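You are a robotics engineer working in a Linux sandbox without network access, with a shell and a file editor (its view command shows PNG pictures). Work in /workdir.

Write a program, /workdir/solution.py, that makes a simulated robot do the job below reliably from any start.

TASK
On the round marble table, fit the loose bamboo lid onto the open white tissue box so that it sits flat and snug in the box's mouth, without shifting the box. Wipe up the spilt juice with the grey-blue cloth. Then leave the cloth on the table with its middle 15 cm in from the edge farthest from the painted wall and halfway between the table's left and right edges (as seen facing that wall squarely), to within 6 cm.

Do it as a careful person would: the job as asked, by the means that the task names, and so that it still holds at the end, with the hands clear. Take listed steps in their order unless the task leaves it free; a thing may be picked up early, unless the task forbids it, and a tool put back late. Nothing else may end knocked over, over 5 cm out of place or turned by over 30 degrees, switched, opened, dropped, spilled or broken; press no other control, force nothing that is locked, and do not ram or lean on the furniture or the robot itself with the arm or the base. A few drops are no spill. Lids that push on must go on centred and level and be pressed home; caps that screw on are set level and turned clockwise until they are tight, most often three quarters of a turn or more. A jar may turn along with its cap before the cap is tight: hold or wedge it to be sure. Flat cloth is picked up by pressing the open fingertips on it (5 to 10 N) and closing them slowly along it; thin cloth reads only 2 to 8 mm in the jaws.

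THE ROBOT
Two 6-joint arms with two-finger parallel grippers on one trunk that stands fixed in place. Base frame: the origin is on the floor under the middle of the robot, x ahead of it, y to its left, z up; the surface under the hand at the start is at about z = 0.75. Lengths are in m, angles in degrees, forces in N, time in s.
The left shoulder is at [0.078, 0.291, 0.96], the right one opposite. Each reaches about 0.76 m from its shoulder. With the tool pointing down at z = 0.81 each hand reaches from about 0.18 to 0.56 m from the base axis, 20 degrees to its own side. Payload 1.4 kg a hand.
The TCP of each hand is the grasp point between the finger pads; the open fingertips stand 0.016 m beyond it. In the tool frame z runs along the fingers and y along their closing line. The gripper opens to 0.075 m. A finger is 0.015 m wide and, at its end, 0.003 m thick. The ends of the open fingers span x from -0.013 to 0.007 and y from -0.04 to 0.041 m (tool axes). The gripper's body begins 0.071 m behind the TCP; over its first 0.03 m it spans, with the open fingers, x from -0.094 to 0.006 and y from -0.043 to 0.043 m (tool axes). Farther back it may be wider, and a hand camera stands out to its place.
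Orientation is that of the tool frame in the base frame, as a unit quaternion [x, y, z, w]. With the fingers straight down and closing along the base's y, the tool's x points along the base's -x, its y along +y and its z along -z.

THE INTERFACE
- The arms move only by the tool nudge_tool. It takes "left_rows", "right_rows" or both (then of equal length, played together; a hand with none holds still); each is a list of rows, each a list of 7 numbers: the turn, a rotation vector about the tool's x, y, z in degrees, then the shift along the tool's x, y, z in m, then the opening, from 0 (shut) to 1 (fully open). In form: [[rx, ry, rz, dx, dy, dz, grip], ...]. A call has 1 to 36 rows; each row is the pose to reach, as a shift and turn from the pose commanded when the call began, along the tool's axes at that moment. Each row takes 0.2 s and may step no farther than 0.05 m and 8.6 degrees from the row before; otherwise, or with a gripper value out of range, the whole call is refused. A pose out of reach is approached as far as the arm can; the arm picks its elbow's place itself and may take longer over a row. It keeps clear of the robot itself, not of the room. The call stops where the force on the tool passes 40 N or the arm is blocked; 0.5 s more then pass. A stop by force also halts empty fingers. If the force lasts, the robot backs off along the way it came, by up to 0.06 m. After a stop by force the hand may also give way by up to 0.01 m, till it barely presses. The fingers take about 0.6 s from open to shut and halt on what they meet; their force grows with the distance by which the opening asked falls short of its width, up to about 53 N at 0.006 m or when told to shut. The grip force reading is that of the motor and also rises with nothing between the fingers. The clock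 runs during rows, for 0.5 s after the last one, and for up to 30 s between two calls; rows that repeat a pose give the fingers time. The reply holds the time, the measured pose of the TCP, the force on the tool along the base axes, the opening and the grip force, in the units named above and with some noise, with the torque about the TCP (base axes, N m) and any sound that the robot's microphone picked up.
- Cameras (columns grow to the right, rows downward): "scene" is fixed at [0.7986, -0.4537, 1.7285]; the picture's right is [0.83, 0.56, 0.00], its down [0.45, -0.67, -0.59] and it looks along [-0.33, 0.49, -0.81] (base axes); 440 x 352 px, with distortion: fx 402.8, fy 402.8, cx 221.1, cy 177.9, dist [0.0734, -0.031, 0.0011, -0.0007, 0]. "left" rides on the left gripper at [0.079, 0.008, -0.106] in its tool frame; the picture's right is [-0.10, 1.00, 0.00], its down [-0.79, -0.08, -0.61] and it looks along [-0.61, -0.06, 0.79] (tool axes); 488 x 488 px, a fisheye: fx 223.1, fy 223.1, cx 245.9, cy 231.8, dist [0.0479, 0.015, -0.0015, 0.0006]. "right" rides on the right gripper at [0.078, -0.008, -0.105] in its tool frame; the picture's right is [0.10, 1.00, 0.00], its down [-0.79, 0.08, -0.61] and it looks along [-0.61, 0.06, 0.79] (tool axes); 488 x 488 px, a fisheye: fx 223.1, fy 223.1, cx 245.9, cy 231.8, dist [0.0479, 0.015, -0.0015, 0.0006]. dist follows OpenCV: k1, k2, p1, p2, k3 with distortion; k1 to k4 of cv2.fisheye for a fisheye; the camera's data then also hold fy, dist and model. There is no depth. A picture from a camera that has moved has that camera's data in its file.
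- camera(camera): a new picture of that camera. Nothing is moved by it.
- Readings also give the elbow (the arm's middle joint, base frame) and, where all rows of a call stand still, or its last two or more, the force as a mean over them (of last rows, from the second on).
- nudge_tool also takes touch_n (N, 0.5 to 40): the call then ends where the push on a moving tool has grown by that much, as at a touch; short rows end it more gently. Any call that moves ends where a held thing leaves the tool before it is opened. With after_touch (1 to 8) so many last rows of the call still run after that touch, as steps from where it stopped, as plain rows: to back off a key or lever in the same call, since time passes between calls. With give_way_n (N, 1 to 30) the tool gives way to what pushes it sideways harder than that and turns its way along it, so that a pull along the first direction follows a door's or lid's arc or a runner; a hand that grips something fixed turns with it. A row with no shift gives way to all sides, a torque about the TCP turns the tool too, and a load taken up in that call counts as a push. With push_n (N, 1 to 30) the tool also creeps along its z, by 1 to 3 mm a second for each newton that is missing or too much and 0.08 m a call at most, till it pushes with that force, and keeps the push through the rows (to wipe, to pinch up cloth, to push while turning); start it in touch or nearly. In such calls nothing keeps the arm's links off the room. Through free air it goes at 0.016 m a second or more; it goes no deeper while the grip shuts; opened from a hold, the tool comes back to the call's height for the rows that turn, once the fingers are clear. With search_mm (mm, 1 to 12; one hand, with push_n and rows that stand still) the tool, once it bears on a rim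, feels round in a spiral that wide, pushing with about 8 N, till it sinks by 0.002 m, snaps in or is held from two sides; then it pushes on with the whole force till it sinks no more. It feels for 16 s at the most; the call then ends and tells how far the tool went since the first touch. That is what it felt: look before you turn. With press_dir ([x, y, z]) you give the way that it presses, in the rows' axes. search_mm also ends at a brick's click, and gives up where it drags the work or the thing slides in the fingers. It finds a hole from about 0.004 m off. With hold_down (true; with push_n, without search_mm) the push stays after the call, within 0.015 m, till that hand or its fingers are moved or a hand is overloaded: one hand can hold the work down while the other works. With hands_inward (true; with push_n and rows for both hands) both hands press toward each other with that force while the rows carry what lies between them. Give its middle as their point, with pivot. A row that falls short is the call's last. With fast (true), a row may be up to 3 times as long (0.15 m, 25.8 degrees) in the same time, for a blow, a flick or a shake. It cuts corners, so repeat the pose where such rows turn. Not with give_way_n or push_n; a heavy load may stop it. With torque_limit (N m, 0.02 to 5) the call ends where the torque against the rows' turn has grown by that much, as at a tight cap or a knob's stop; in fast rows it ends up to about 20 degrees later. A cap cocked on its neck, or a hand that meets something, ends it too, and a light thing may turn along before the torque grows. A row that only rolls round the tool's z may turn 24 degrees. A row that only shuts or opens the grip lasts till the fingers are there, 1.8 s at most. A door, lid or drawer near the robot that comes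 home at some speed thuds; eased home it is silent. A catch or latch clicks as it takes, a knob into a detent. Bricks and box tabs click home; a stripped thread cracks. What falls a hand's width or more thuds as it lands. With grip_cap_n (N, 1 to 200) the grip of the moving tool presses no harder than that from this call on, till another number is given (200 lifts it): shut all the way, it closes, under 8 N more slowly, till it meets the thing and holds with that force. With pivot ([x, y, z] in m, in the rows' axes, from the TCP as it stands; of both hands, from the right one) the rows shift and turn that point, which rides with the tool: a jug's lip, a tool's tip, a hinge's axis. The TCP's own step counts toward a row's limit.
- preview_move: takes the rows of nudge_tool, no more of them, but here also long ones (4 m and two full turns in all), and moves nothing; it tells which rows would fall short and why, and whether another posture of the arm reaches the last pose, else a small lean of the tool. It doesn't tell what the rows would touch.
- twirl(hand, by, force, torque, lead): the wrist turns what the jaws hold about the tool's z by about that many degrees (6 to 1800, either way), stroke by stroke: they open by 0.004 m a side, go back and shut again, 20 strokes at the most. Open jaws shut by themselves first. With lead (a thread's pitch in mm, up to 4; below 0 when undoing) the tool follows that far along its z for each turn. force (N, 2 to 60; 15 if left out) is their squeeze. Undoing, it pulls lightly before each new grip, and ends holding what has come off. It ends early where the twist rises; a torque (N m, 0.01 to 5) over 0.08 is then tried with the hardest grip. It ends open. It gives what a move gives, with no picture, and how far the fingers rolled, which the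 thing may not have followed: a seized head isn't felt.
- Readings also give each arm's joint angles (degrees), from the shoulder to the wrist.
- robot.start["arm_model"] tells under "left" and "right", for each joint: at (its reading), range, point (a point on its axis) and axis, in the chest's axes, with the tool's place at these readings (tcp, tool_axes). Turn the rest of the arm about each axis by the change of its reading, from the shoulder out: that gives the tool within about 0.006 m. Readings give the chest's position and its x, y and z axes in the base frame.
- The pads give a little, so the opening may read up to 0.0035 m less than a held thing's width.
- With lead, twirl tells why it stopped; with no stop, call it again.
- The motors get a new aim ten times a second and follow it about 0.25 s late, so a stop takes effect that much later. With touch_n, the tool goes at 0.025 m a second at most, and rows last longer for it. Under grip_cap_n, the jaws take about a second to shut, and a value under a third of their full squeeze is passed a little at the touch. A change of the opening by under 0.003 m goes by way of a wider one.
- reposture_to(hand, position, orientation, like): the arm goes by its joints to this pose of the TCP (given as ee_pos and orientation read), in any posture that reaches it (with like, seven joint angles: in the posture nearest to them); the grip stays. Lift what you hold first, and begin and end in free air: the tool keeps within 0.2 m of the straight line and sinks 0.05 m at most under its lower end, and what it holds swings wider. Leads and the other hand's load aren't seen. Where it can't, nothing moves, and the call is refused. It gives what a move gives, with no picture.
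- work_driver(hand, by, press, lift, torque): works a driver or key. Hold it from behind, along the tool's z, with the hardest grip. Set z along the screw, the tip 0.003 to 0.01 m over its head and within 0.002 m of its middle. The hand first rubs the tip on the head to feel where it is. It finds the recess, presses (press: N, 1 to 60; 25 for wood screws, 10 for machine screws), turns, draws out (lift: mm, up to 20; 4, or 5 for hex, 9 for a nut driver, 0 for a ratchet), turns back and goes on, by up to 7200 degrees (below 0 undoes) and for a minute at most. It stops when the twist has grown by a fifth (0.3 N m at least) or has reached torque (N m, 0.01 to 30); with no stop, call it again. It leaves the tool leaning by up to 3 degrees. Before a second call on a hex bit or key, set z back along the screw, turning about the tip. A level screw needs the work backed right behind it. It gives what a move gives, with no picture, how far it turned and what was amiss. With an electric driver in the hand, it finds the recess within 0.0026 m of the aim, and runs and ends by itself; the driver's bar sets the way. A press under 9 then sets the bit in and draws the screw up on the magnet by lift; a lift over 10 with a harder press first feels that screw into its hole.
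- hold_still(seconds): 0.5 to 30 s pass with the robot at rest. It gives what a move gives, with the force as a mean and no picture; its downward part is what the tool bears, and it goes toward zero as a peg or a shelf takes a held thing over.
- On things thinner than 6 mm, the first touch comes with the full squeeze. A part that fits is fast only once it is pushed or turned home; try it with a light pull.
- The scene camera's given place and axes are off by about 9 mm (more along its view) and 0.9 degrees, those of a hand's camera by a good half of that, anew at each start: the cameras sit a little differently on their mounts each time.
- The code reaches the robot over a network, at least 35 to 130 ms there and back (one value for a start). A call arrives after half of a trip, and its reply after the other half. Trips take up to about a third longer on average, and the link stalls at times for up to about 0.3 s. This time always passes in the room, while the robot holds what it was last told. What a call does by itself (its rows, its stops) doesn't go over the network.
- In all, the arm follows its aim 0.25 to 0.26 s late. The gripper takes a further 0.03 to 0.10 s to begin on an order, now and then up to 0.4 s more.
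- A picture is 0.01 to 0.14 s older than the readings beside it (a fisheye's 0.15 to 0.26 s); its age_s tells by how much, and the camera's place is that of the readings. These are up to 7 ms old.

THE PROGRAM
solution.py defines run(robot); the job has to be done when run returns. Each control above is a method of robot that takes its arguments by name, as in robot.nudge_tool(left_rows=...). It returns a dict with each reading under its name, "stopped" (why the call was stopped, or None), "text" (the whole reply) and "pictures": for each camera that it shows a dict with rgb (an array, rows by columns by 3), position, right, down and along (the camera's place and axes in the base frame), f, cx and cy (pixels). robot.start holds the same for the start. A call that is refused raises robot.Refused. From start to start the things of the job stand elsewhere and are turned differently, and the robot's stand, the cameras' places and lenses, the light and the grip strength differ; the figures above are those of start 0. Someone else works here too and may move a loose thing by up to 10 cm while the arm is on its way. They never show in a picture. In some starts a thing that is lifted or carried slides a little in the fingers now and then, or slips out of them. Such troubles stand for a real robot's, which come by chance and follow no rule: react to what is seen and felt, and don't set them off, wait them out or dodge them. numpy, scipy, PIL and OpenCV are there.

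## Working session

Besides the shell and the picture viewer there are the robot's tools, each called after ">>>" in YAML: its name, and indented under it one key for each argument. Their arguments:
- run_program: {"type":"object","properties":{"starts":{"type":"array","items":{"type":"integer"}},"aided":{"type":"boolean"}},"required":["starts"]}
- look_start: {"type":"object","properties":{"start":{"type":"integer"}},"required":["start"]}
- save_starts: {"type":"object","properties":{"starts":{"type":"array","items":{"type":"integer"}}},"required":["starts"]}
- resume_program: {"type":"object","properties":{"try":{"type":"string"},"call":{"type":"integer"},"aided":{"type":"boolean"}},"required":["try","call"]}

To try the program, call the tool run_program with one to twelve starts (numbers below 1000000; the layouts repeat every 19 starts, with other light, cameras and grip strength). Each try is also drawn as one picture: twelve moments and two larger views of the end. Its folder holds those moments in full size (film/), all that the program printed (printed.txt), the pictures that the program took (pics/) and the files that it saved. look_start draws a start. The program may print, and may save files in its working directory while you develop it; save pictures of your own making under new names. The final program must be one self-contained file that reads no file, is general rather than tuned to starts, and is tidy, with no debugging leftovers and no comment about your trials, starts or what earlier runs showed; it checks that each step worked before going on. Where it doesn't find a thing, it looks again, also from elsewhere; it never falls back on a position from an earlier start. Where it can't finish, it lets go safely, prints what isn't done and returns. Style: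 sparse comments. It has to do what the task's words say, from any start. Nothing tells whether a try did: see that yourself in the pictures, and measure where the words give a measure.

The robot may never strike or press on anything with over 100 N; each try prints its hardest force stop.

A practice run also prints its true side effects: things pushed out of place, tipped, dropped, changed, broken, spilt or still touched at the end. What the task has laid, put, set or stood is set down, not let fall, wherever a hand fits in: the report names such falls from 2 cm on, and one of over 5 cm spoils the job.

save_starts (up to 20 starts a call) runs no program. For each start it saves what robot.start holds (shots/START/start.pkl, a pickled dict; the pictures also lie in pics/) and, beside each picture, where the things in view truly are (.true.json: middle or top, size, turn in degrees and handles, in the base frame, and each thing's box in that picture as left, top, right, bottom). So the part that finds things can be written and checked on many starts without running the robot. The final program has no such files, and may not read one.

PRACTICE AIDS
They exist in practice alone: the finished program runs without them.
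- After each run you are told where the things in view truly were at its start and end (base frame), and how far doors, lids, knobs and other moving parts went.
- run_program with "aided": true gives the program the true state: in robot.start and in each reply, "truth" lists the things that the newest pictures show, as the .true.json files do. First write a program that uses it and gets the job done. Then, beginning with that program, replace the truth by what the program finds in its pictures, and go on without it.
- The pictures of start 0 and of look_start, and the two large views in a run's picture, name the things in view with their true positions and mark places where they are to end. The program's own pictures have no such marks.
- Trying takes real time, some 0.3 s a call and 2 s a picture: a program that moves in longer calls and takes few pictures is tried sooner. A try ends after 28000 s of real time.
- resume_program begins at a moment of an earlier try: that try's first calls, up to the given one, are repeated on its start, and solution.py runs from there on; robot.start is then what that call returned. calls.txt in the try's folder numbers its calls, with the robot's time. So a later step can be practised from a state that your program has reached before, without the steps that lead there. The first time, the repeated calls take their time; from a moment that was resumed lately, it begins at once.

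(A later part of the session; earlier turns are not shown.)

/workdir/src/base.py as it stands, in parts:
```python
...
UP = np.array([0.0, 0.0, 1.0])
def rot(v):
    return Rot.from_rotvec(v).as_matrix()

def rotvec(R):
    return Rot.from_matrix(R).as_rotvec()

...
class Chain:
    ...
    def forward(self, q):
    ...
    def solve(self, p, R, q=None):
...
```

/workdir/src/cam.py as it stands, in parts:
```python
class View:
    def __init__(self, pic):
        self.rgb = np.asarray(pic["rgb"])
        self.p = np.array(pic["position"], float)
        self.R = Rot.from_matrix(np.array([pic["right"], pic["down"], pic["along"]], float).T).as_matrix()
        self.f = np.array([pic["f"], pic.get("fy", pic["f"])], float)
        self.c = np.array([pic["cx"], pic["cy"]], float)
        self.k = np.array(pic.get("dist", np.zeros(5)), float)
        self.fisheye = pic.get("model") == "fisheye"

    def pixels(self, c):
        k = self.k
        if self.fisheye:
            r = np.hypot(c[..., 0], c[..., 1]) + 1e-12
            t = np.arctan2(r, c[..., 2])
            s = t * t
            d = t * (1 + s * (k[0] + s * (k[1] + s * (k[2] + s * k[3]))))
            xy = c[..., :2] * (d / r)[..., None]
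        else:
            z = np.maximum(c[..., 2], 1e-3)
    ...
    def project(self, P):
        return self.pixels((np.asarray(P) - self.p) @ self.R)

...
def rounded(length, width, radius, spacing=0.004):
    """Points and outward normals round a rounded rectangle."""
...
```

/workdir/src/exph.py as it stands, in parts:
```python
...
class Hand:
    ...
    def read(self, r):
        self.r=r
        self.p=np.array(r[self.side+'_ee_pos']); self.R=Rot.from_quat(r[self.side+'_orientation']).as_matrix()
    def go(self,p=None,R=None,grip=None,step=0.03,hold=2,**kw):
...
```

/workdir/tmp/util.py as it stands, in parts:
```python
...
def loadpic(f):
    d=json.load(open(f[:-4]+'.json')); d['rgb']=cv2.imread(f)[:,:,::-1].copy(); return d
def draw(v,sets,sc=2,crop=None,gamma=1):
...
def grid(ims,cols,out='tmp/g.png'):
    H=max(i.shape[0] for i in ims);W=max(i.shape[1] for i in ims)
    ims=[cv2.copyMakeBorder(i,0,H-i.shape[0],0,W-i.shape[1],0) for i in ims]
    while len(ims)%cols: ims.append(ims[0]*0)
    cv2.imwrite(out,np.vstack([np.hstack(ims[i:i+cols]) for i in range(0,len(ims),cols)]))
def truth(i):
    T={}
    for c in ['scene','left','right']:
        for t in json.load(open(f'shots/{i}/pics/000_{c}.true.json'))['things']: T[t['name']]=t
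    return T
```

View /workdir/tmp/z.png

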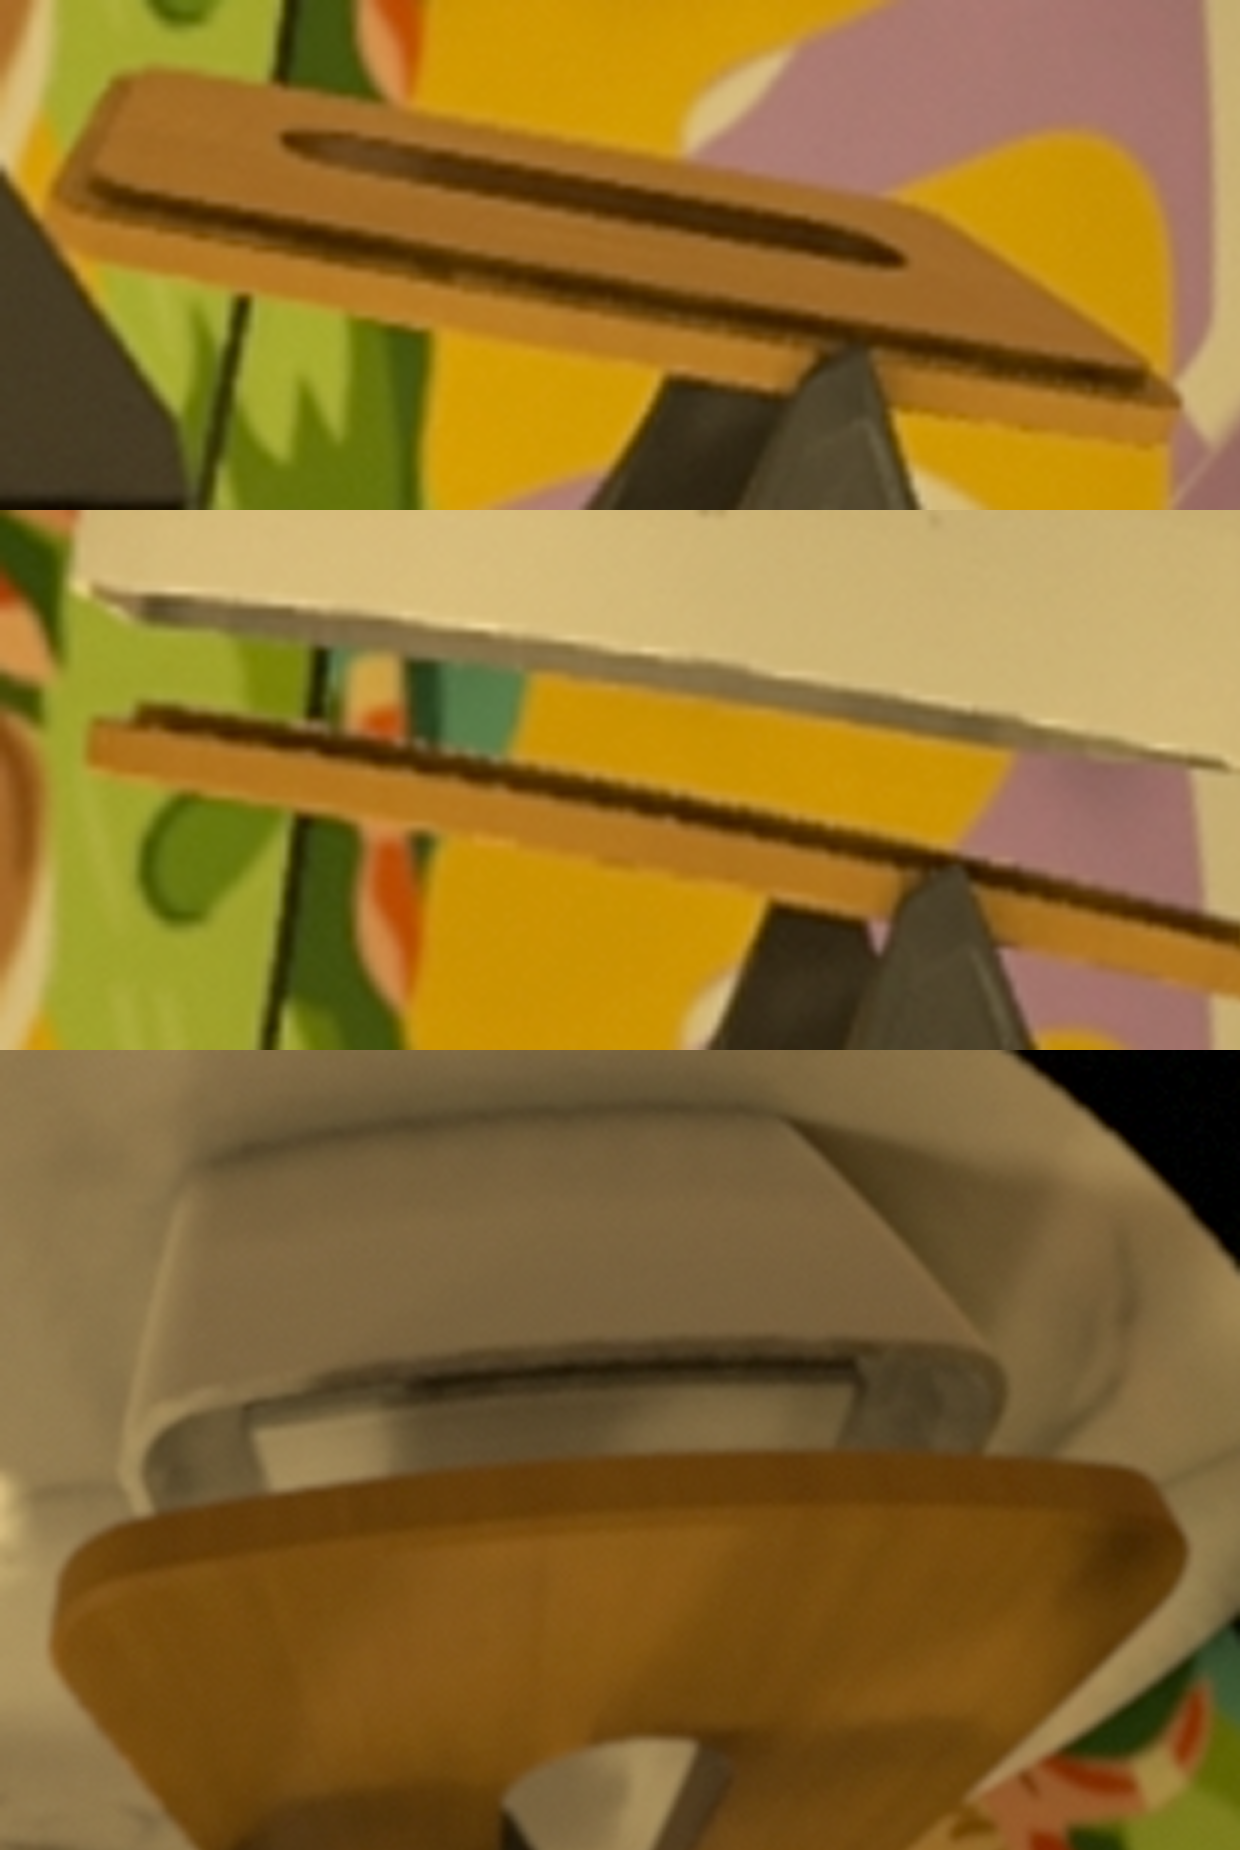

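```bash
cd /workdir; cat > src/exp4.py <<'E'
def run(robot):
    L=Hand(robot,'left'); L.grip=0
    s=pickle.load(open('/workdir/shots/0/start.pkl','rb')) if 'arm_model' not in robot.start else robot.start
    print('arm_model' in robot.start)
    C=Chain(s['arm_model']['left'],np.array(s['chest position']))
    L.go(L.cp+[0,0,0.02])
    p0,R0=L.cp.copy(),L.cR.copy()
    rng=np.random.default_rng(0)
    for name,dq,step in [('joint',[0.8,-2.0,-3.0,3.0,1.2,1.2],0.004),('joint fast',[0.8,-2.0,-3.0,3.0,1.2,1.2],0.012),('vert',None,0.004)]:
        E=[]
        for k in range(7):
            p=p0+rng.normal(size=3)*0.002; R=rot(rng.normal(size=3)*0.008)@R0
            if dq is None: pa,Ra=p+[0,0,0.03],R
            else:
                q,_=C.solve(p,R,np.radians(L.r['left_joint angles'])[C.use]); a=C.forward(q); b=C.forward(q+np.radians(dq))
                pa,Ra=p+b[0]-a[0],b[1]@a[1].T@R
            L.go(pa,Ra,hold=0); L.go(p,R,step=step,hold=1)
            E.append(np.r_[(L.p-p)*1000,np.degrees(rotvec(L.R@R.T))])
        print('RES',name,(pa-p).round(4),'\n',np.array(E).round(2),'\n',np.std(E,0).round(2))
E
cat src/base.py src/exph.py src/exp4.py > solution.py
```

```text
(no output)
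```

>>> resume_program:
  try: "runs/008_start0"
  call: 22
  aided: true

```text
start 0: the program ran to its end; ended at 93 s after 43 calls; force stops 0; side effects: tissue box lid is still touched; picture: runs/009_start0/film.png
truly, at the start (base frame, m): bamboo lid middle [0.479, 0.371, 0.756], turned 46.0 degrees; mouth top [0.63, 0.148, 0.827], turned -45.0 degrees; microfibre cloth middle [0.338, 0.052, 0.757], its own corners [[0.42, -0.021, 0.772], [0.443, -0.016, 0.753], [0.441, -0.018, 0.757], [0.416, -0.021, 0.757]], 26% lying open; round marble table top [0.568, 0.073, 0.75], turned -45.0 degrees; tissue middle [0.628, 0.146, 0.818], its own corners [[0.532, 0.182, 0.818], [0.665, 0.051, 0.818], [0.665, 0.051, 0.819], [0.532, 0.182, 0.819]], 55% lying open; tissue stack middle [0.63, 0.148, 0.786], turned -45.0 degrees; tissue box middle [0.63, 0.148, 0.791], turned -45.0 degrees
truly, at the end (base frame, m): bamboo lid middle [0.627, 0.149, 0.861], turned -46.0 degrees; mouth top [0.63, 0.148, 0.827], turned -45.0 degrees; microfibre cloth middle [0.338, 0.052, 0.757], its own corners [[0.42, -0.021, 0.772], [0.443, -0.016, 0.753], [0.441, -0.018, 0.757], [0.416, -0.021, 0.757]], 26% lying open; round marble table top [0.568, 0.073, 0.75], turned -45.0 degrees; tissue middle [0.628, 0.146, 0.818], its own corners [[0.532, 0.182, 0.818], [0.665, 0.051, 0.818], [0.665, 0.051, 0.819], [0.532, 0.182, 0.819]], 55% lying open; tissue stack middle [0.63, 0.148, 0.786], turned -45.0 degrees; tissue box middle [0.63, 0.148, 0.791], turned -45.0 degrees
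.8814] err mm [-0.2 -1.7 -0.1] deg [ 0.36  0.03 -0.36] F [0.3, -1.1, 0.9] op 0.0457 51.6 None []
RES joint fast [ 0.0023 -0.0054  0.0304] 
 [[-0.59 -1.96 -2.63  0.32  0.39 -0.09]
 [ 0.7  -2.83 -2.11  0.29  0.11 -0.16]
 [ 0.38 -2.99 -0.46  0.11 -0.1  -0.27]
 [ 0.57 -2.16 -1.88  0.41  0.29  0.11]
 [ 0.33 -2.74  0.23  0.12 -0.01  0.05]
 [-0.71 -2.06 -1.04  0.24  0.06 -0.39]
 [-0.2  -1.7  -0.08  0.36  0.03 -0.36]] 
 [0.52 0.46 1.01 0.11 0.16 0.18]
left go [0.5685 0.1492 0.9122] err mm [ -2.3   0.7 -18.1] deg [ 0.38  1.72 -0.94] F [-1.4, 1.6, -5.0] op 0.0457 52.0 None []
left go [0.5685 0.1492 0.8822] err mm [ 0.2 -0.3 -3.4] deg [ 0.17  0.51 -0.98] F [2.9, 0.2, 0.0] op 0.0457 51.3 None []
left go [0.5705 0.151  0.9101] err mm [ -3.5  -0.4 -16.4] deg [ 0.83  1.33 -0.66] F [-7.8, 0.4, -4.2] op 0.0457 52.1 None []
left go [0.5705 0.151  0.8801] err mm [ 0.7 -1.1  0.2] deg [ 0.35 -0.16 -0.62] F [0.1, -0.2, -0.1] op 0.0457 51.3 None []
left go [0.5714 0.1467 0.9083] err mm [-0.3  0.5 -9.3] deg [ 0.62  0.4  -0.44] F [-5.8, 2.1, -4.0] op 0.0457 51.7 None []
left go [0.5714 0.1467 0.8783] err mm [1.  0.8 0.1] deg [ 0.55 -0.07 -0.4 ] F [-0.1, -0.2, 0.2] op 0.0457 52.0 None []
left go [0.5708 0.1458 0.9127] err mm [ -1.1   1.1 -17.6] deg [ 0.69  1.54 -0.33] F [1.2, 0.3, -3.6] op 0.0457 51.3 None []
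left go [0.5708 0.1458 0.8827] err mm [ 0.   0.4 -4.3] deg [ 0.43  0.63 -0.27] F [2.6, 0.0, -0.3] op 0.0457 51.2 None []
left go [0.5666 0.1487 0.9098] err mm [ -4.   -0.2 -22.9] deg [ 0.53  2.34 -0.24] F [-0.9, 0.5, -5.8] op 0.0457 51.4 None []
left go [0.5666 0.1487 0.8798] err mm [ 0.1 -1.1 -6.2] deg [ 0.14  0.7  -0.26] F [3.2, 0.5, -1.3] op 0.0457 51.2 None []
left go [0.5725 0.1464 0.9138] err mm [ 0.8  0.1 -5.7] deg [ 0.05 -0.03 -0.48] F [-6.8, 1.4, -2.7] op 0.0457 51.4 None []
left go [0.5725 0.1464 0.8838] err mm [ 1.  -0.7  1.5] deg [ 0.05 -0.03 -0.48] F [0.1, -0.2, -0.3] op 0.0457 51.2 None []
left go [0.5727 0.1496 0.9112] err mm [ -3.4  -1.8 -17.9] deg [ 0.76  1.7  -0.39] F [-0.2, -0.6, -4.3] op 0.0457 51.3 None []
left go [0.5727 0.1496 0.8812] err mm [ 0.1 -1.7 -3.7] deg [ 0.55  0.42 -0.13] F [-1.1, 0.5, -0.4] op 0.0457 51.7 None []
RES vert [0.   0.   0.03] 
 [[ 0.16 -0.26 -3.36  0.17  0.51 -0.98]
 [ 0.67 -1.15  0.17  0.35 -0.16 -0.62]
 [ 0.98  0.77  0.08  0.55 -0.07 -0.4 ]
 [ 0.03  0.45 -4.35  0.43  0.63 -0.27]
 [ 0.1  -1.07 -6.24  0.14  0.7  -0.26]
 [ 1.01 -0.68  1.46  0.05 -0.03 -0.48]
 [ 0.12 -1.69 -3.65  0.55  0.42 -0.13]] 
 [0.4  0.83 2.63 0.19 0.33 0.26]
```

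```bash
cd /workdir; grep -v '^left go' runs/009_start0/printed.txt; tail -5 runs/008_start0/calls.txt
```

```text
True
RES joint [ 0.0022 -0.0055  0.0305] 
 [[-0.05 -1.84 -0.88  0.27  0.24  0.02]
 [-1.01 -2.29 -1.29  0.12  0.2   0.08]
 [ 0.75 -1.56  1.19  0.34 -0.1  -0.36]
 [-0.82 -2.09 -0.94  0.15  0.38 -0.07]
 [-0.11 -1.59 -0.51  0.19  0.03 -0.04]
 [-0.28 -2.08 -1.48  0.16  0.24 -0.21]
 [ 0.41 -1.94 -1.67  0.24  0.12 -0.13]] 
 [0.58 0.25 0.89 0.07 0.15 0.14]
RES joint fast [ 0.0023 -0.0054  0.0304] 
 [[-0.59 -1.96 -2.63  0.32  0.39 -0.09]
 [ 0.7  -2.83 -2.11  0.29  0.11 -0.16]
 [ 0.38 -2.99 -0.46  0.11 -0.1  -0.27]
 [ 0.57 -2.16 -1.88  0.41  0.29  0.11]
 [ 0.33 -2.74  0.23  0.12 -0.01  0.05]
 [-0.71 -2.06 -1.04  0.24  0.06 -0.39]
 [-0.2  -1.7  -0.08  0.36  0.03 -0.36]] 
 [0.52 0.46 1.01 0.11 0.16 0.18]
RES vert [0.   0.   0.03] 
 [[ 0.16 -0.26 -3.36  0.17  0.51 -0.98]
 [ 0.67 -1.15  0.17  0.35 -0.16 -0.62]
 [ 0.98  0.77  0.08  0.55 -0.07 -0.4 ]
 [ 0.03  0.45 -4.35  0.43  0.63 -0.27]
 [ 0.1  -1.07 -6.24  0.14  0.7  -0.26]
 [ 1.01 -0.68  1.46  0.05 -0.03 -0.48]
 [ 0.12 -1.69 -3.65  0.55  0.42 -0.13]] 
 [0.4  0.83 2.63 0.19 0.33 0.26]
21 27.3 s camera
22 28.5 s nudge_tool
23 28.6 s camera
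24 28.7 s camera
25 28.9 s camera
```

```bash
cd /workdir; cat > tmp/a.py <<'E'
exec(open('src/base.py').read());exec(open('src/cam.py').read());exec(open('tmp/util.py').read())
np.set_printoptions(precision=2,suppress=True,linewidth=220)
for i in range(19):
    s=pickle.load(open(f'shots/{i}/start.pkl','rb')); T=truth(i)
    for c in ['scene','right']:
        v=View(s['pictures'][c]); im=cv2.GaussianBlur(v.rgb.astype(np.float32),(0,0),1)
        tc=np.array(T['round marble table']['top'])
        def col(P):
            uv=v.project(P).astype(np.float32)
            return np.median(cv2.remap(im,uv[None,:,0],uv[None,:,1],cv2.INTER_LINEAR)[0],0)
        g=np.random.default_rng(0).uniform(-1,1,(300,3))*[1,1,0]
        tab=col(tc+g*0.25); cl=col(T['microfibre cloth']['centre']+g*0.04)
        lid=col(T['bamboo lid']['centre']+(g*[.1,.05,0])@rot(UP*np.radians(T['bamboo lid']['yaw'])).T)
        sp=col(tc+[-0.15,-0.255,0]+g*0.015)
        f=lambda c:np.log([c[0]/c[1],c[1]/c[2],c[1]])
        print(i,c,tab.round(),f(tab),'cloth',f(cl)-f(tab),'lid',f(lid)-f(tab),'spill',f(sp)-f(tab))
E
python3 tmp/a.py
```

```text
0 scene [109.  89.  52.] [0.2  0.54 4.49] cloth [-0.13 -0.28 -0.45] lid [ 0.34  1.39 -0.74] spill [ 0.33  0.74 -0.55]
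0 right [165. 134.  81.] [0.21 0.5  4.9 ] cloth [-0.12 -0.23 -0.22] lid [ 0.33  0.89 -0.52] spill [ 0.32  0.57 -0.31]
1 scene [140. 103.  54.] [0.31 0.65 4.64] cloth [-0.11 -0.27 -0.44] lid [ 0.32  1.45 -0.64] spill [ 0.33  0.65 -0.5 ]
1 right [168. 136.  76.] [0.21 0.59 4.91] cloth [-0.11 -0.28 -0.41] lid [ 0.31  1.14 -0.49] spill [ 0.33  0.57 -0.49]
2 scene [127. 103.  58.] [0.21 0.57 4.63] cloth [-0.12 -0.27 -0.46] lid [ 0.3   1.14 -0.47] spill [ 0.33  0.65 -0.53]
2 right [158. 133.  78.] [0.18 0.54 4.89] cloth [-0.12 -0.28 -0.34] lid [ 0.28  0.97 -0.34] spill [ 0.33  0.54 -0.46]
3 scene [113.  92.  48.] [0.2  0.66 4.53] cloth [-0.12 -0.28 -0.51] lid [ 0.3   1.47 -0.52] spill [ 0.33  0.7  -0.5 ]
3 right [170. 137.  75.] [0.21 0.61 4.92] cloth [-0.12 -0.28 -0.41] lid [ 0.26  1.21 -0.45] spill [ 0.33  0.56 -0.43]
4 scene [87. 69. 37.] [0.23 0.61 4.24] cloth [-0.13 -0.28 -0.44] lid [ 0.31  1.52 -0.39] spill [ 0.34  0.83 -0.49]
4 right [140. 111.  62.] [0.23 0.58 4.71] cloth [-0.14 -0.27 -0.38] lid [ 0.26  1.18 -0.31] spill [ 0.31  0.62 -0.38]
5 scene [104.  80.  42.] [0.27 0.64 4.38] cloth [-0.12 -0.27 -0.48] lid [ 0.31  1.47 -0.46] spill [ 0.33  0.77 -0.6 ]
5 right [163. 136.  77.] [0.18 0.57 4.91] cloth [-0.1  -0.27 -0.49] lid [ 0.31  1.   -0.44] spill [ 0.31  0.48 -0.48]
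6 scene [116.  93.  52.] [0.21 0.58 4.53] cloth [-0.1  -0.28 -0.75] lid [ 0.32  1.37 -0.52] spill [ 0.34  0.67 -0.57]
6 right [140. 113.  62.] [0.21 0.59 4.73] cloth [-0.09 -0.27 -0.64] lid [ 0.32  1.19 -0.43] spill [ 0.35  0.56 -0.43]
7 scene [111.  88.  49.] [0.22 0.59 4.48] cloth [-0.12 -0.28 -0.45] lid [ 0.27  1.17 -0.47] spill [ 0.32  0.68 -0.51]
7 right [160. 145.  86.] [0.1  0.52 4.98] cloth [-0.1  -0.28 -0.43] lid [ 0.29  0.94 -0.39] spill [ 0.35  0.52 -0.46]
8 scene [106.  85.  47.] [0.22 0.58 4.44] cloth [-0.12 -0.28 -0.48] lid [ 0.31  1.16 -0.43] spill [ 0.32  0.66 -0.51]
8 right [173. 139.  80.] [0.21 0.56 4.94] cloth [-0.11 -0.28 -0.43] lid [ 0.26  0.97 -0.35] spill [ 0.33  0.56 -0.51]
9 scene [132. 106.  59.] [0.21 0.58 4.67] cloth [-0.12 -0.27 -0.47] lid [ 0.29  1.15 -0.45] spill [ 0.32  0.63 -0.49]
9 right [148. 114.  65.] [0.26 0.57 4.74] cloth [-0.14 -0.26 -0.36] lid [ 0.27  1.19 -0.34] spill [ 0.08  0.27 -1.15]
10 scene [110.  88.  49.] [0.22 0.58 4.48] cloth [-0.12 -0.27 -0.43] lid [ 0.29  1.41 -0.46] spill [ 0.34  0.75 -0.51]
10 right [159. 131.  74.] [0.19 0.58 4.88] cloth [-0.11 -0.28 -0.35] lid [ 0.31  1.15 -0.39] spill [ 0.33  0.55 -0.44]
11 scene [96. 78. 43.] [0.21 0.6  4.35] cloth [-0.12 -0.28 -0.46] lid [ 0.31  1.28 -0.47] spill [ 0.29  0.58 -0.47]
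11 right [164. 131.  75.] [0.22 0.55 4.88] cloth [-0.13 -0.27 -0.32] lid [ 0.27  0.98 -0.31] spill [ 0.31  0.58 -0.44]
12 scene [122.  97.  55.] [0.22 0.58 4.58] cloth [-0.12 -0.27 -0.49] lid [ 0.23  0.84 -0.47] spill [ 0.31  0.59 -0.5 ]
12 right [139. 110.  63.] [0.23 0.56 4.7 ] cloth [-0.12 -0.27 -0.36] lid [ 0.28  1.3  -0.59] spill [ 0.34  0.6  -0.41]
13 scene [109.  88.  49.] [0.21 0.59 4.48] cloth [-0.12 -0.27 -0.47] lid [ 0.28  1.2  -0.42] spill [ 0.32  0.65 -0.5 ]
13 right [167. 140.  79.] [0.18 0.57 4.94] cloth [-0.11 -0.28 -0.37] lid [ 0.3   1.07 -0.37] spill [ 0.33  0.53 -0.41]
14 scene [108.  88.  50.] [0.21 0.57 4.47] cloth [-0.13 -0.28 -0.45] lid [ 0.29  1.04 -0.4 ] spill [ 0.33  0.71 -0.51]
14 right [185. 154.  90.] [0.19 0.53 5.03] cloth [-0.1  -0.26 -0.37] lid [ 0.29  1.03 -0.35] spill [ 0.33  0.54 -0.43]
15 scene [121.  96.  54.] [0.23 0.57 4.57] cloth [-0.12 -0.27 -0.44] lid [ 0.31  1.34 -0.46] spill [ 0.33  0.67 -0.53]
15 right [162. 125.  71.] [0.26 0.56 4.83] cloth [-0.12 -0.28 -0.38] lid [ 0.29  1.14 -0.42] spill [ 0.33  0.56 -0.45]
16 scene [89. 71. 39.] [0.23 0.59 4.26] cloth [-0.12 -0.28 -0.5 ] lid [ 0.32  1.5  -0.45] spill [ 0.15  0.28 -0.21]
16 right [138. 112.  64.] [0.21 0.55 4.72] cloth [-0.12 -0.29 -0.39] lid [ 0.3   1.16 -0.33] spill [ 0.33  0.61 -0.46]
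17 scene [147. 118.  66.] [0.22 0.58 4.77] cloth [-0.12 -0.28 -0.41] lid [ 0.27  0.93 -0.6 ] spill [ 0.33  0.61 -0.46]
17 right [146. 121.  70.] [0.19 0.55 4.79] cloth [-0.11 -0.27 -0.37] lid [ 0.25  1.22 -0.43] spill [ 0.34  0.59 -0.48]
18 scene [111.  89.  50.] [0.22 0.58 4.49] cloth [-0.11 -0.25 -0.53] lid [ 0.27  0.84 -0.48] spill [ 0.04  0.05 -0.  ]
18 right [161. 121.  65.] [0.29 0.62 4.8 ] cloth [-0.09 -0.28 -0.43] lid [ 0.29  1.13 -0.37] spill [ 0.35  0.63 -0.5 ]
```

```bash
cd /workdir; cat > src/track.py <<'E'

TABLE_Z = 0.75
LID = dict(length=0.226, width=0.126, corner=0.012, plate=0.008, height=0.013, slot=(0.125, 0.032))
BOX = dict(length=0.222, width=0.123, corner=0.013, height=0.082, wall=0.003, stack=(0.191, 0.095, 0.068))
ANY, BRIGHT, DARK, WOOD, MARBLE = range(5)


def pose(p, R=np.eye(3)):
    T = np.eye(4)
    T[:3, :3], T[:3, 3] = R, p
    return T


def carry(T, P):
    return np.asarray(P) @ T[:3, :3].T + T[:3, 3]


def sample(image, uv):
    uv = np.clip(uv, -50, 5000).astype(np.float32)
    return cv2.remap(image, uv[..., 0], uv[..., 1], cv2.INTER_LINEAR, borderMode=cv2.BORDER_CONSTANT)


def tint(rgb):
    L = np.log(rgb + 3.0)
    return np.stack([L[..., 0] - L[..., 1], L[..., 1] - L[..., 2], L[..., 1]], -1)


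def band(x, lo, hi, soft):
    return np.clip((x - lo) / soft + 0.5, 0, 1) * np.clip((hi - x) / soft + 0.5, 0, 1)


def woody(t):
    return band(t[..., 0], 0.16, 0.6, 0.08) * band(t[..., 1], 0.4, 2.5, 0.2)


def stony(t):
    return band(t[..., 0], -0.08, 0.12, 0.05) * band(t[..., 1], -0.17, 0.25, 0.1) * band(t[..., 2], -0.85, 3, 0.3)


def edges(P, out, kind, keep=None, along=None, weight=1.0):
    """Rows of edge point, direction along the edge, direction across it, kind and weight."""
    along = np.cross(UP, out) if along is None else np.broadcast_to(along, P.shape)
    E = np.c_[P, along, out, np.full(len(P), kind), np.full(len(P), weight)]
    return E if keep is None else E[keep]


def facing(P, n, eye):
    d = eye - P
    return np.sum(n * d, 1) / np.linalg.norm(d, axis=1)


def lid_edges(eye):
    """The lid's frame lies in the middle of its top."""
    P, n = rounded(LID["length"], LID["width"], LID["corner"], 0.003)
    S, m = rounded(*LID["slot"], LID["slot"][1] / 2, 0.003)
    near = facing(P, n, eye) > 0
    return np.r_[edges(P, n, WOOD, ~near), edges(P - UP * LID["plate"], n, WOOD, near),
                 edges(S, -m, WOOD, facing(S, m, eye) > 0), edges(S, -m, BRIGHT, facing(S, m, eye) <= 0)]


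def box_edges(eye):
    """The box's frame lies in the middle of its rim."""
    L, W, r, H, t = (BOX[k] for k in ("length", "width", "corner", "height", "wall"))
    P, n = rounded(L, W, r, 0.003)
    Q = P - t * n
    turn = facing(P, n, eye)
    out = [edges(P, n, ANY), edges(Q, n, DARK), edges(P - UP * H, n, ANY, turn > 0.1, weight=0.3)]
    for i in np.flatnonzero(turn * np.roll(turn, 1) < 0):
        V = P[i] - np.outer(np.arange(0.004, H - 0.004, 0.004), UP)
        out.append(edges(V, np.tile(n[i], (len(V), 1)), ANY, along=UP, weight=0.5))
    return np.concatenate(out)


def table_edges(centre, radius):
    t = np.arange(0, 2 * np.pi, 0.02)
    n = np.c_[np.cos(t), np.sin(t), 0 * t]
    return edges(centre + radius * n, n, MARBLE)


def find_edges(view, E, T, reach):
    """Candidate edges along the normal of each projected model point."""
    uv = view.project(carry(T, E[:, :3]))
    along = view.project(carry(T, E[:, :3] + 1e-4 * E[:, 3:6])) - uv
    across = view.project(carry(T, E[:, :3] + 1e-4 * E[:, 6:9])) - uv
    length = np.linalg.norm(along, axis=1) + 1e-12
    along /= length[:, None]
    n = along[:, ::-1] * [1, -1]
    n *= np.where(np.sum(n * across, 1) < 0, -1, 1)[:, None]
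    s = np.arange(-reach - 3, reach + 3.1, 0.5)
    at = uv[:, None] + s[None, :, None] * n[:, None]
    c = sum(sample(view.soft, at + k * along[:, None]) for k in (-1, 0, 1)) / 3
    g = np.zeros_like(c)
    g[:, 1:-1] = (c[:, 2:] - c[:, :-2]) / (c[:, 2:] + c[:, :-2] + 40).mean(-1, keepdims=True)
    size, rise = np.linalg.norm(g, axis=-1), g.sum(-1) / np.sqrt(3)
    t = tint(c) - view.marble
    inner, outer = np.roll(t, 4, 1), np.roll(t, -4, 1)
    kind = E[:, 9:10]
    score = np.select([kind == BRIGHT, kind == DARK], [-rise, rise], size)
    fits = np.select([kind == WOOD, kind == MARBLE],
                     [woody(inner) * (1 - 0.8 * woody(outer)), stony(inner) * (1 - 0.9 * stony(outer))], 1.0)
    a, b = np.roll(score, 1, 1), np.roll(score, -1, 1)
    peak = (score > a) & (score >= b) & (np.abs(s) <= reach) & (sample(view.seen, at) > 0.99)
    where = s + 0.25 * np.clip((a - b) / np.minimum(a - 2 * score + b, -1e-9), -1, 1)
    merit = peak * fits * np.clip(score - 0.006, 0, None) / (np.abs(score) + 0.03)
    return uv, n, where, merit, np.minimum(1, length * 10)


def track(view, model, T, reaches=(12, 6, 3, 3), slack=(0.02, 0.08), flat=False):
    """Fit a thing's pose to its edges; gives the pose and the share of its edges that were found."""
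    first = T
    prior = 1 / np.r_[[slack[0]] * 3, [slack[1]] * 3] ** 2
    if flat:
        prior[2:5] = 1e12
    for reach in reaches:
        E = model(carry(np.linalg.inv(T), view.p))
        uv = view.project(carry(T, E[:, :3]))
        E = E[sample(view.seen, uv[None])[0] > 0.99] if len(E) else E
        if len(E) < 12:
            return first, 0.0
        uv, n, where, merit, dense = find_edges(view, E, T, reach)
        rows = np.arange(len(E))
        for spread in np.geomspace(0.7 * reach, max(0.25 * reach, 0.7), 6):
            P = carry(T, E[:, :3])
            now = view.project(P)
            gap = where - np.sum(n * (now - uv), 1)[:, None]
            vote = merit * np.exp(-0.5 * (gap / spread) ** 2)
            best = vote.argmax(1)
            r, w = gap[rows, best], vote[rows, best] * E[:, 10] * dense / (1 + spread) ** 2
            D = np.stack([np.sum(n * (view.project(P + 1e-5 * a) - now), 1) for a in np.eye(3)], 1) / 1e-5
            J = np.c_[D, np.cross(P - T[:3, 3], D)]
            off = np.r_[T[:3, 3] - first[:3, 3], rotvec(T[:3, :3] @ first[:3, :3].T)]
            step = np.linalg.solve(J.T @ (J * w[:, None]) + np.diag(prior), J.T @ (w * r) - prior * off)
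            T = pose(T[:3, 3] + step[:3], rot(step[3:]) @ T[:3, :3])
    view.last = dict(E=E, uv=now, n=n, r=r, w=vote[rows, best])
    found = (merit[rows, best] > 0.15) & (np.abs(r) < 1.2)
    return T, float(np.average(found, weights=E[:, 10] * dense))
E
python3 - <<'E'
s=open('src/cam.py').read()
s=s.replace('''        self.fisheye = pic.get("model") == "fisheye"
''','''        self.fisheye = pic.get("model") == "fisheye"
        self.soft = cv2.GaussianBlur(self.rgb.astype(np.float32), (0, 0), 0.6)
        h, w = self.rgb.shape[:2]
        y, x = np.mgrid[:h, :w]
        self.seen = ((x > 1) & (y > 1) & (x < w - 2) & (y < h - 2)).astype(np.float32)
        if self.fisheye:
            self.seen *= np.hypot(x - self.c[0], y - self.c[1]) < 1.17 * self.f[0]
        t = tint(self.soft)[self.seen > 0]
        pale = t[(t[:, 1] > 0.3) & (t[:, 1] < 0.85) & (np.abs(t[:, 0] - 0.2) < 0.2)]
        self.marble = np.median(pale[pale[:, 2] > np.percentile(pale[:, 2], 90) - 0.45], 0)
''')
open('src/cam.py','w').write(s)
E
cat >> tmp/util.py <<'E'
def showfit(v,sc=2,crop=None,gamma=0.8):
    l=v.last; good=l['w']>0.1
    return draw(v,[(l['uv'][good],(0,255,0)),(l['uv'][~good],(0,0,255))],sc,crop,gamma)
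def yawdeg(T): return np.degrees(np.arctan2(T[1,0],T[0,0]))
def desc(T): 
    return '%s yaw %.2f tilt %s'%(T[:3,3].round(4),yawdeg(T),np.degrees(T[:2,2]).round(2))
E
cat > tmp/lib.py <<'E'
for _f in ['src/base.py','src/cam.py','src/track.py','tmp/util.py']: exec(open(_f).read())
E
cat > tmp/a.py <<'E'
exec(open('tmp/lib.py').read())
ims=[]
for f in ['002_start0/pics/004_left','002_start0/pics/006_left','005_start0/pics/006_left']:
    v=View(loadpic(f'runs/{f}.png'))
    T,q=track(v,lid_edges,pose([.479,.371,.763],rot(UP*np.radians(46))),(24,16,8,4,3,3))
    print(f,desc(T),q,v.marble); ims.append(showfit(v,2,(100,20,420,320)))
for f in ['002_start0/pics/015_left','002_start0/pics/019_left','005_start0/pics/030_left']:
    v=View(loadpic(f'runs/{f}.png'))
    T,q=track(v,box_edges,pose([.63-.004,.148-.008,.832],rot(UP*np.radians(-45))),(16,12,8,4,3,3))
    print(f,desc(T),q,v.marble); ims.append(showfit(v,2,(100,0,420,300)))
grid(ims,3)
E
python3 tmp/a.py
```

```text
002_start0/pics/004_left [0.4861 0.3721 0.749 ] yaw 49.44 tilt [ 0.5  -0.03] 0.9099263484080476 [0.188 0.523 4.971]
002_start0/pics/006_left [0.4846 0.3722 0.7501] yaw 49.30 tilt [ 0.4  -0.08] 0.8149480737243374 [0.1895 0.5256 4.9243]
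005_start0/pics/006_left [0.4898 0.3741 0.7528] yaw 48.92 tilt [-1.76  1.56] 0.8080524768011388 [0.2134 0.5413 4.7518]
002_start0/pics/015_left [0.6396 0.1406 0.8175] yaw -42.70 tilt [0.1  0.37] 0.7369509467221286 [0.1921 0.5334 4.9218]
002_start0/pics/019_left [0.6338 0.1362 0.8256] yaw -42.60 tilt [1.23 1.96] 0.8195262226335343 [0.1886 0.5306 4.9357]
005_start0/pics/030_left [0.6331 0.1347 0.8222] yaw -42.83 tilt [1.52 2.56] 0.7731835530427499 [0.2016 0.5337 4.79  ]
```

View /workdir/tmp/g.png

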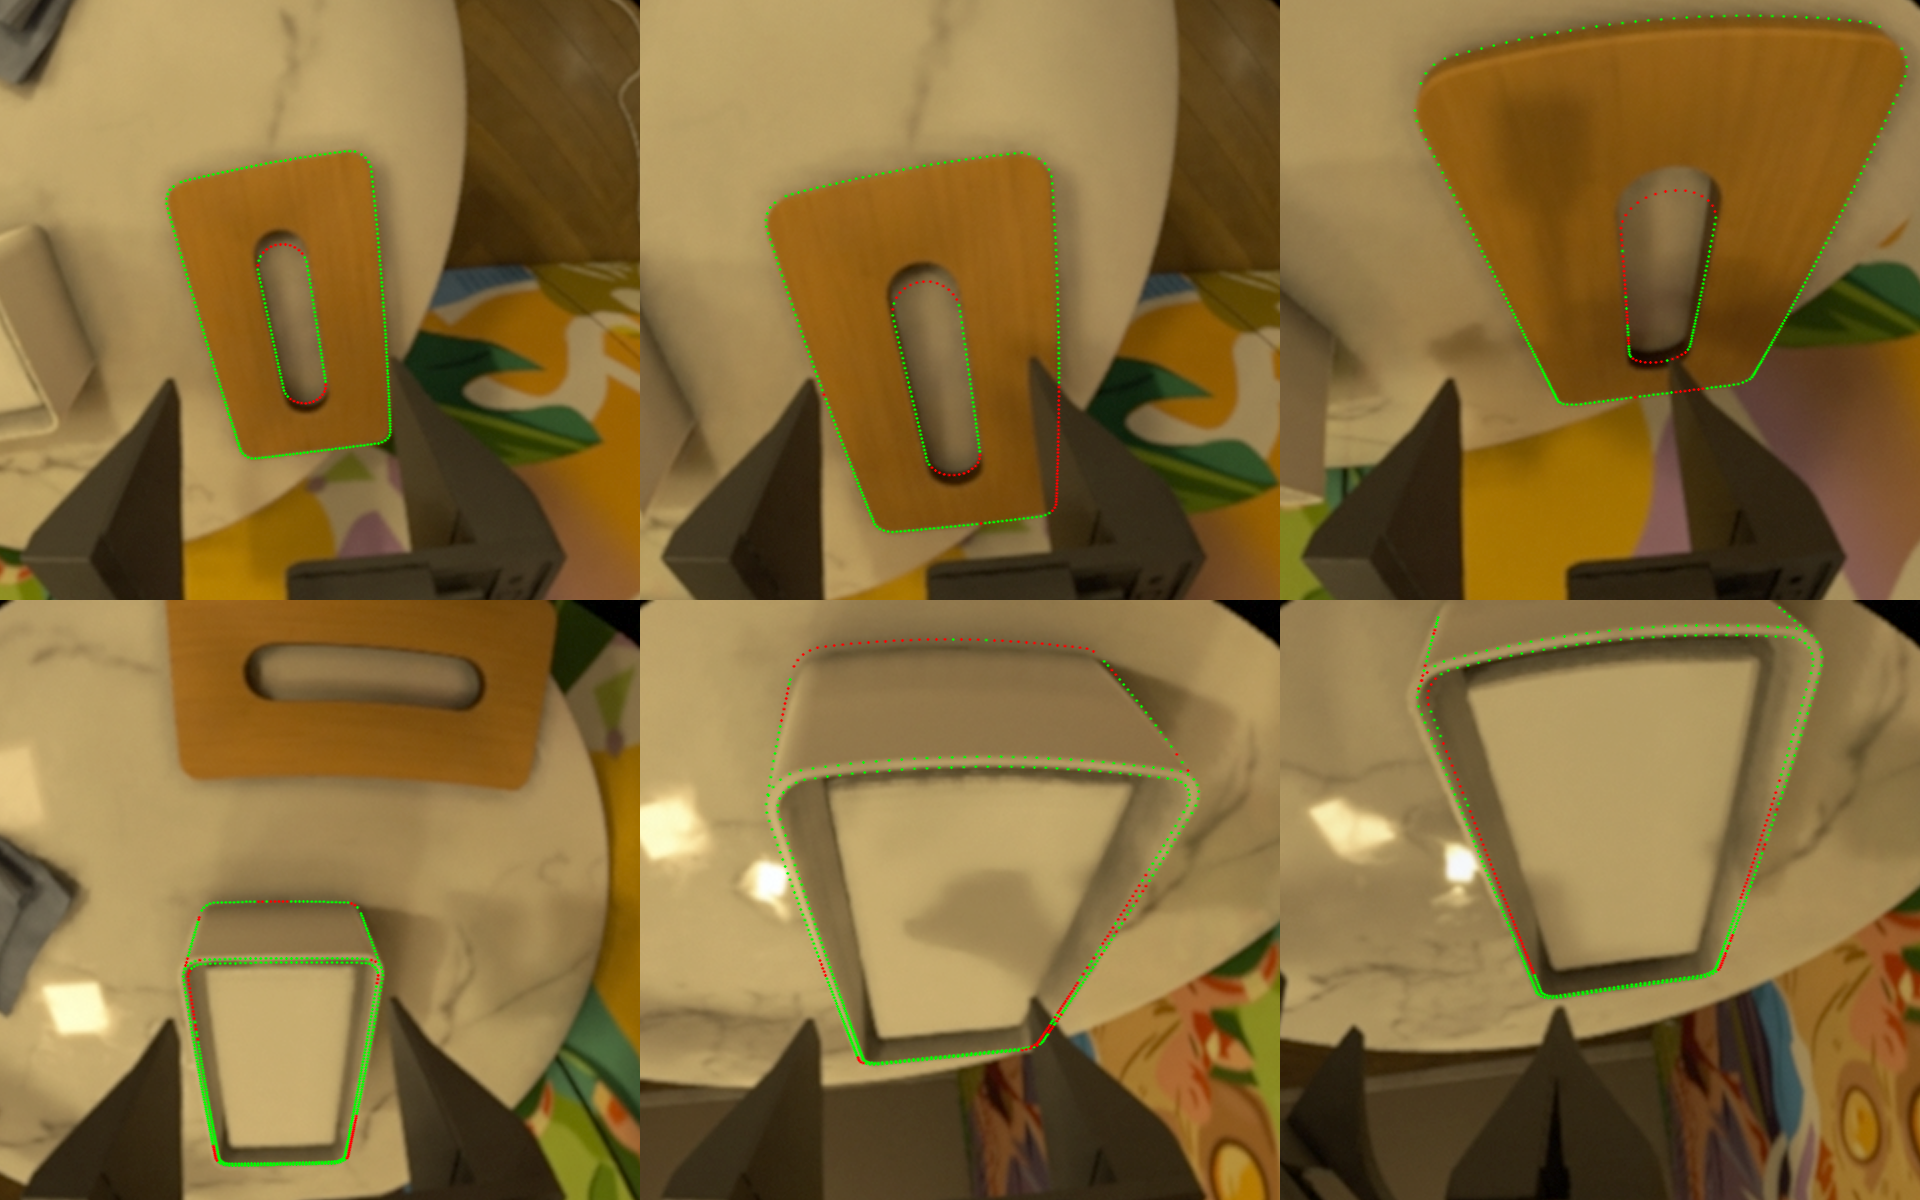

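```bash
cd /workdir; cat > tmp/a.py <<'E'
exec(open('tmp/lib.py').read())
ims=[]
def rect(v,T,o,a,b,La,Lb,res=0.0003):
    x,y=np.meshgrid(np.arange(-La,La,res),np.arange(-Lb,Lb,res))
    P=np.array(o)+x[...,None]*np.array(a)+y[...,None]*np.array(b)
    im=sample(v.rgb,v.project(carry(T,P)))[:,:,::-1].copy()
    for k in range(-20,21):
        px=int((k*0.01+La)/res);py=int((k*0.01+Lb)/res)
        for yy in range(-20,21):
            cv2.circle(im,(px,int((yy*0.01+Lb)/res)),1 if (k%5 or yy%5) else 2,(255,0,0),-1)
    return im
v=View(loadpic('runs/002_start0/pics/006_left.png'))
T,q=track(v,lid_edges,pose([.479,.371,.763],rot(UP*np.radians(46))),(24,16,8,4,3,3))
ims.append(rect(v,T,[0,0,0],[1,0,0],[0,1,0],.13,.08))
v=View(loadpic('runs/005_start0/pics/030_left.png'))
T,q=track(v,box_edges,pose([.63-.004,.148-.008,.832],rot(UP*np.radians(-45))),(16,12,8,4,3,3))
ims.append(rect(v,T,[0,0,0],[1,0,0],[0,1,0],.13,.08))
ims.append(rect(v,T,[0,0,-0.014],[1,0,0],[0,1,0],.13,.08))
v=View(loadpic('runs/002_start0/pics/019_left.png'))
T,q=track(v,box_edges,pose([.63-.004,.148-.008,.832],rot(UP*np.radians(-45))),(16,12,8,4,3,3))
ims.append(rect(v,T,[0,0,0],[1,0,0],[0,1,0],.13,.08))
ims.append(rect(v,T,[-.111,0,-0.04],[0,1,0],[0,0,-1],.13,.08))
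v=View(loadpic('runs/005_start0/pics/028_right.png'))
T,q=track(v,box_edges,pose([.63,.148,.832],rot(UP*np.radians(-45))),(16,12,8,4,3,3)); print(desc(T),q)
ims.append(rect(v,T,[0,-.0615,-0.04],[1,0,0],[0,0,-1],.13,.08))
grid(ims,2)
E
python3 tmp/a.py
```

```text
[0.6383 0.1572 0.8251] yaw -46.10 tilt [2.23 2.74] 0.5690076537814105
```

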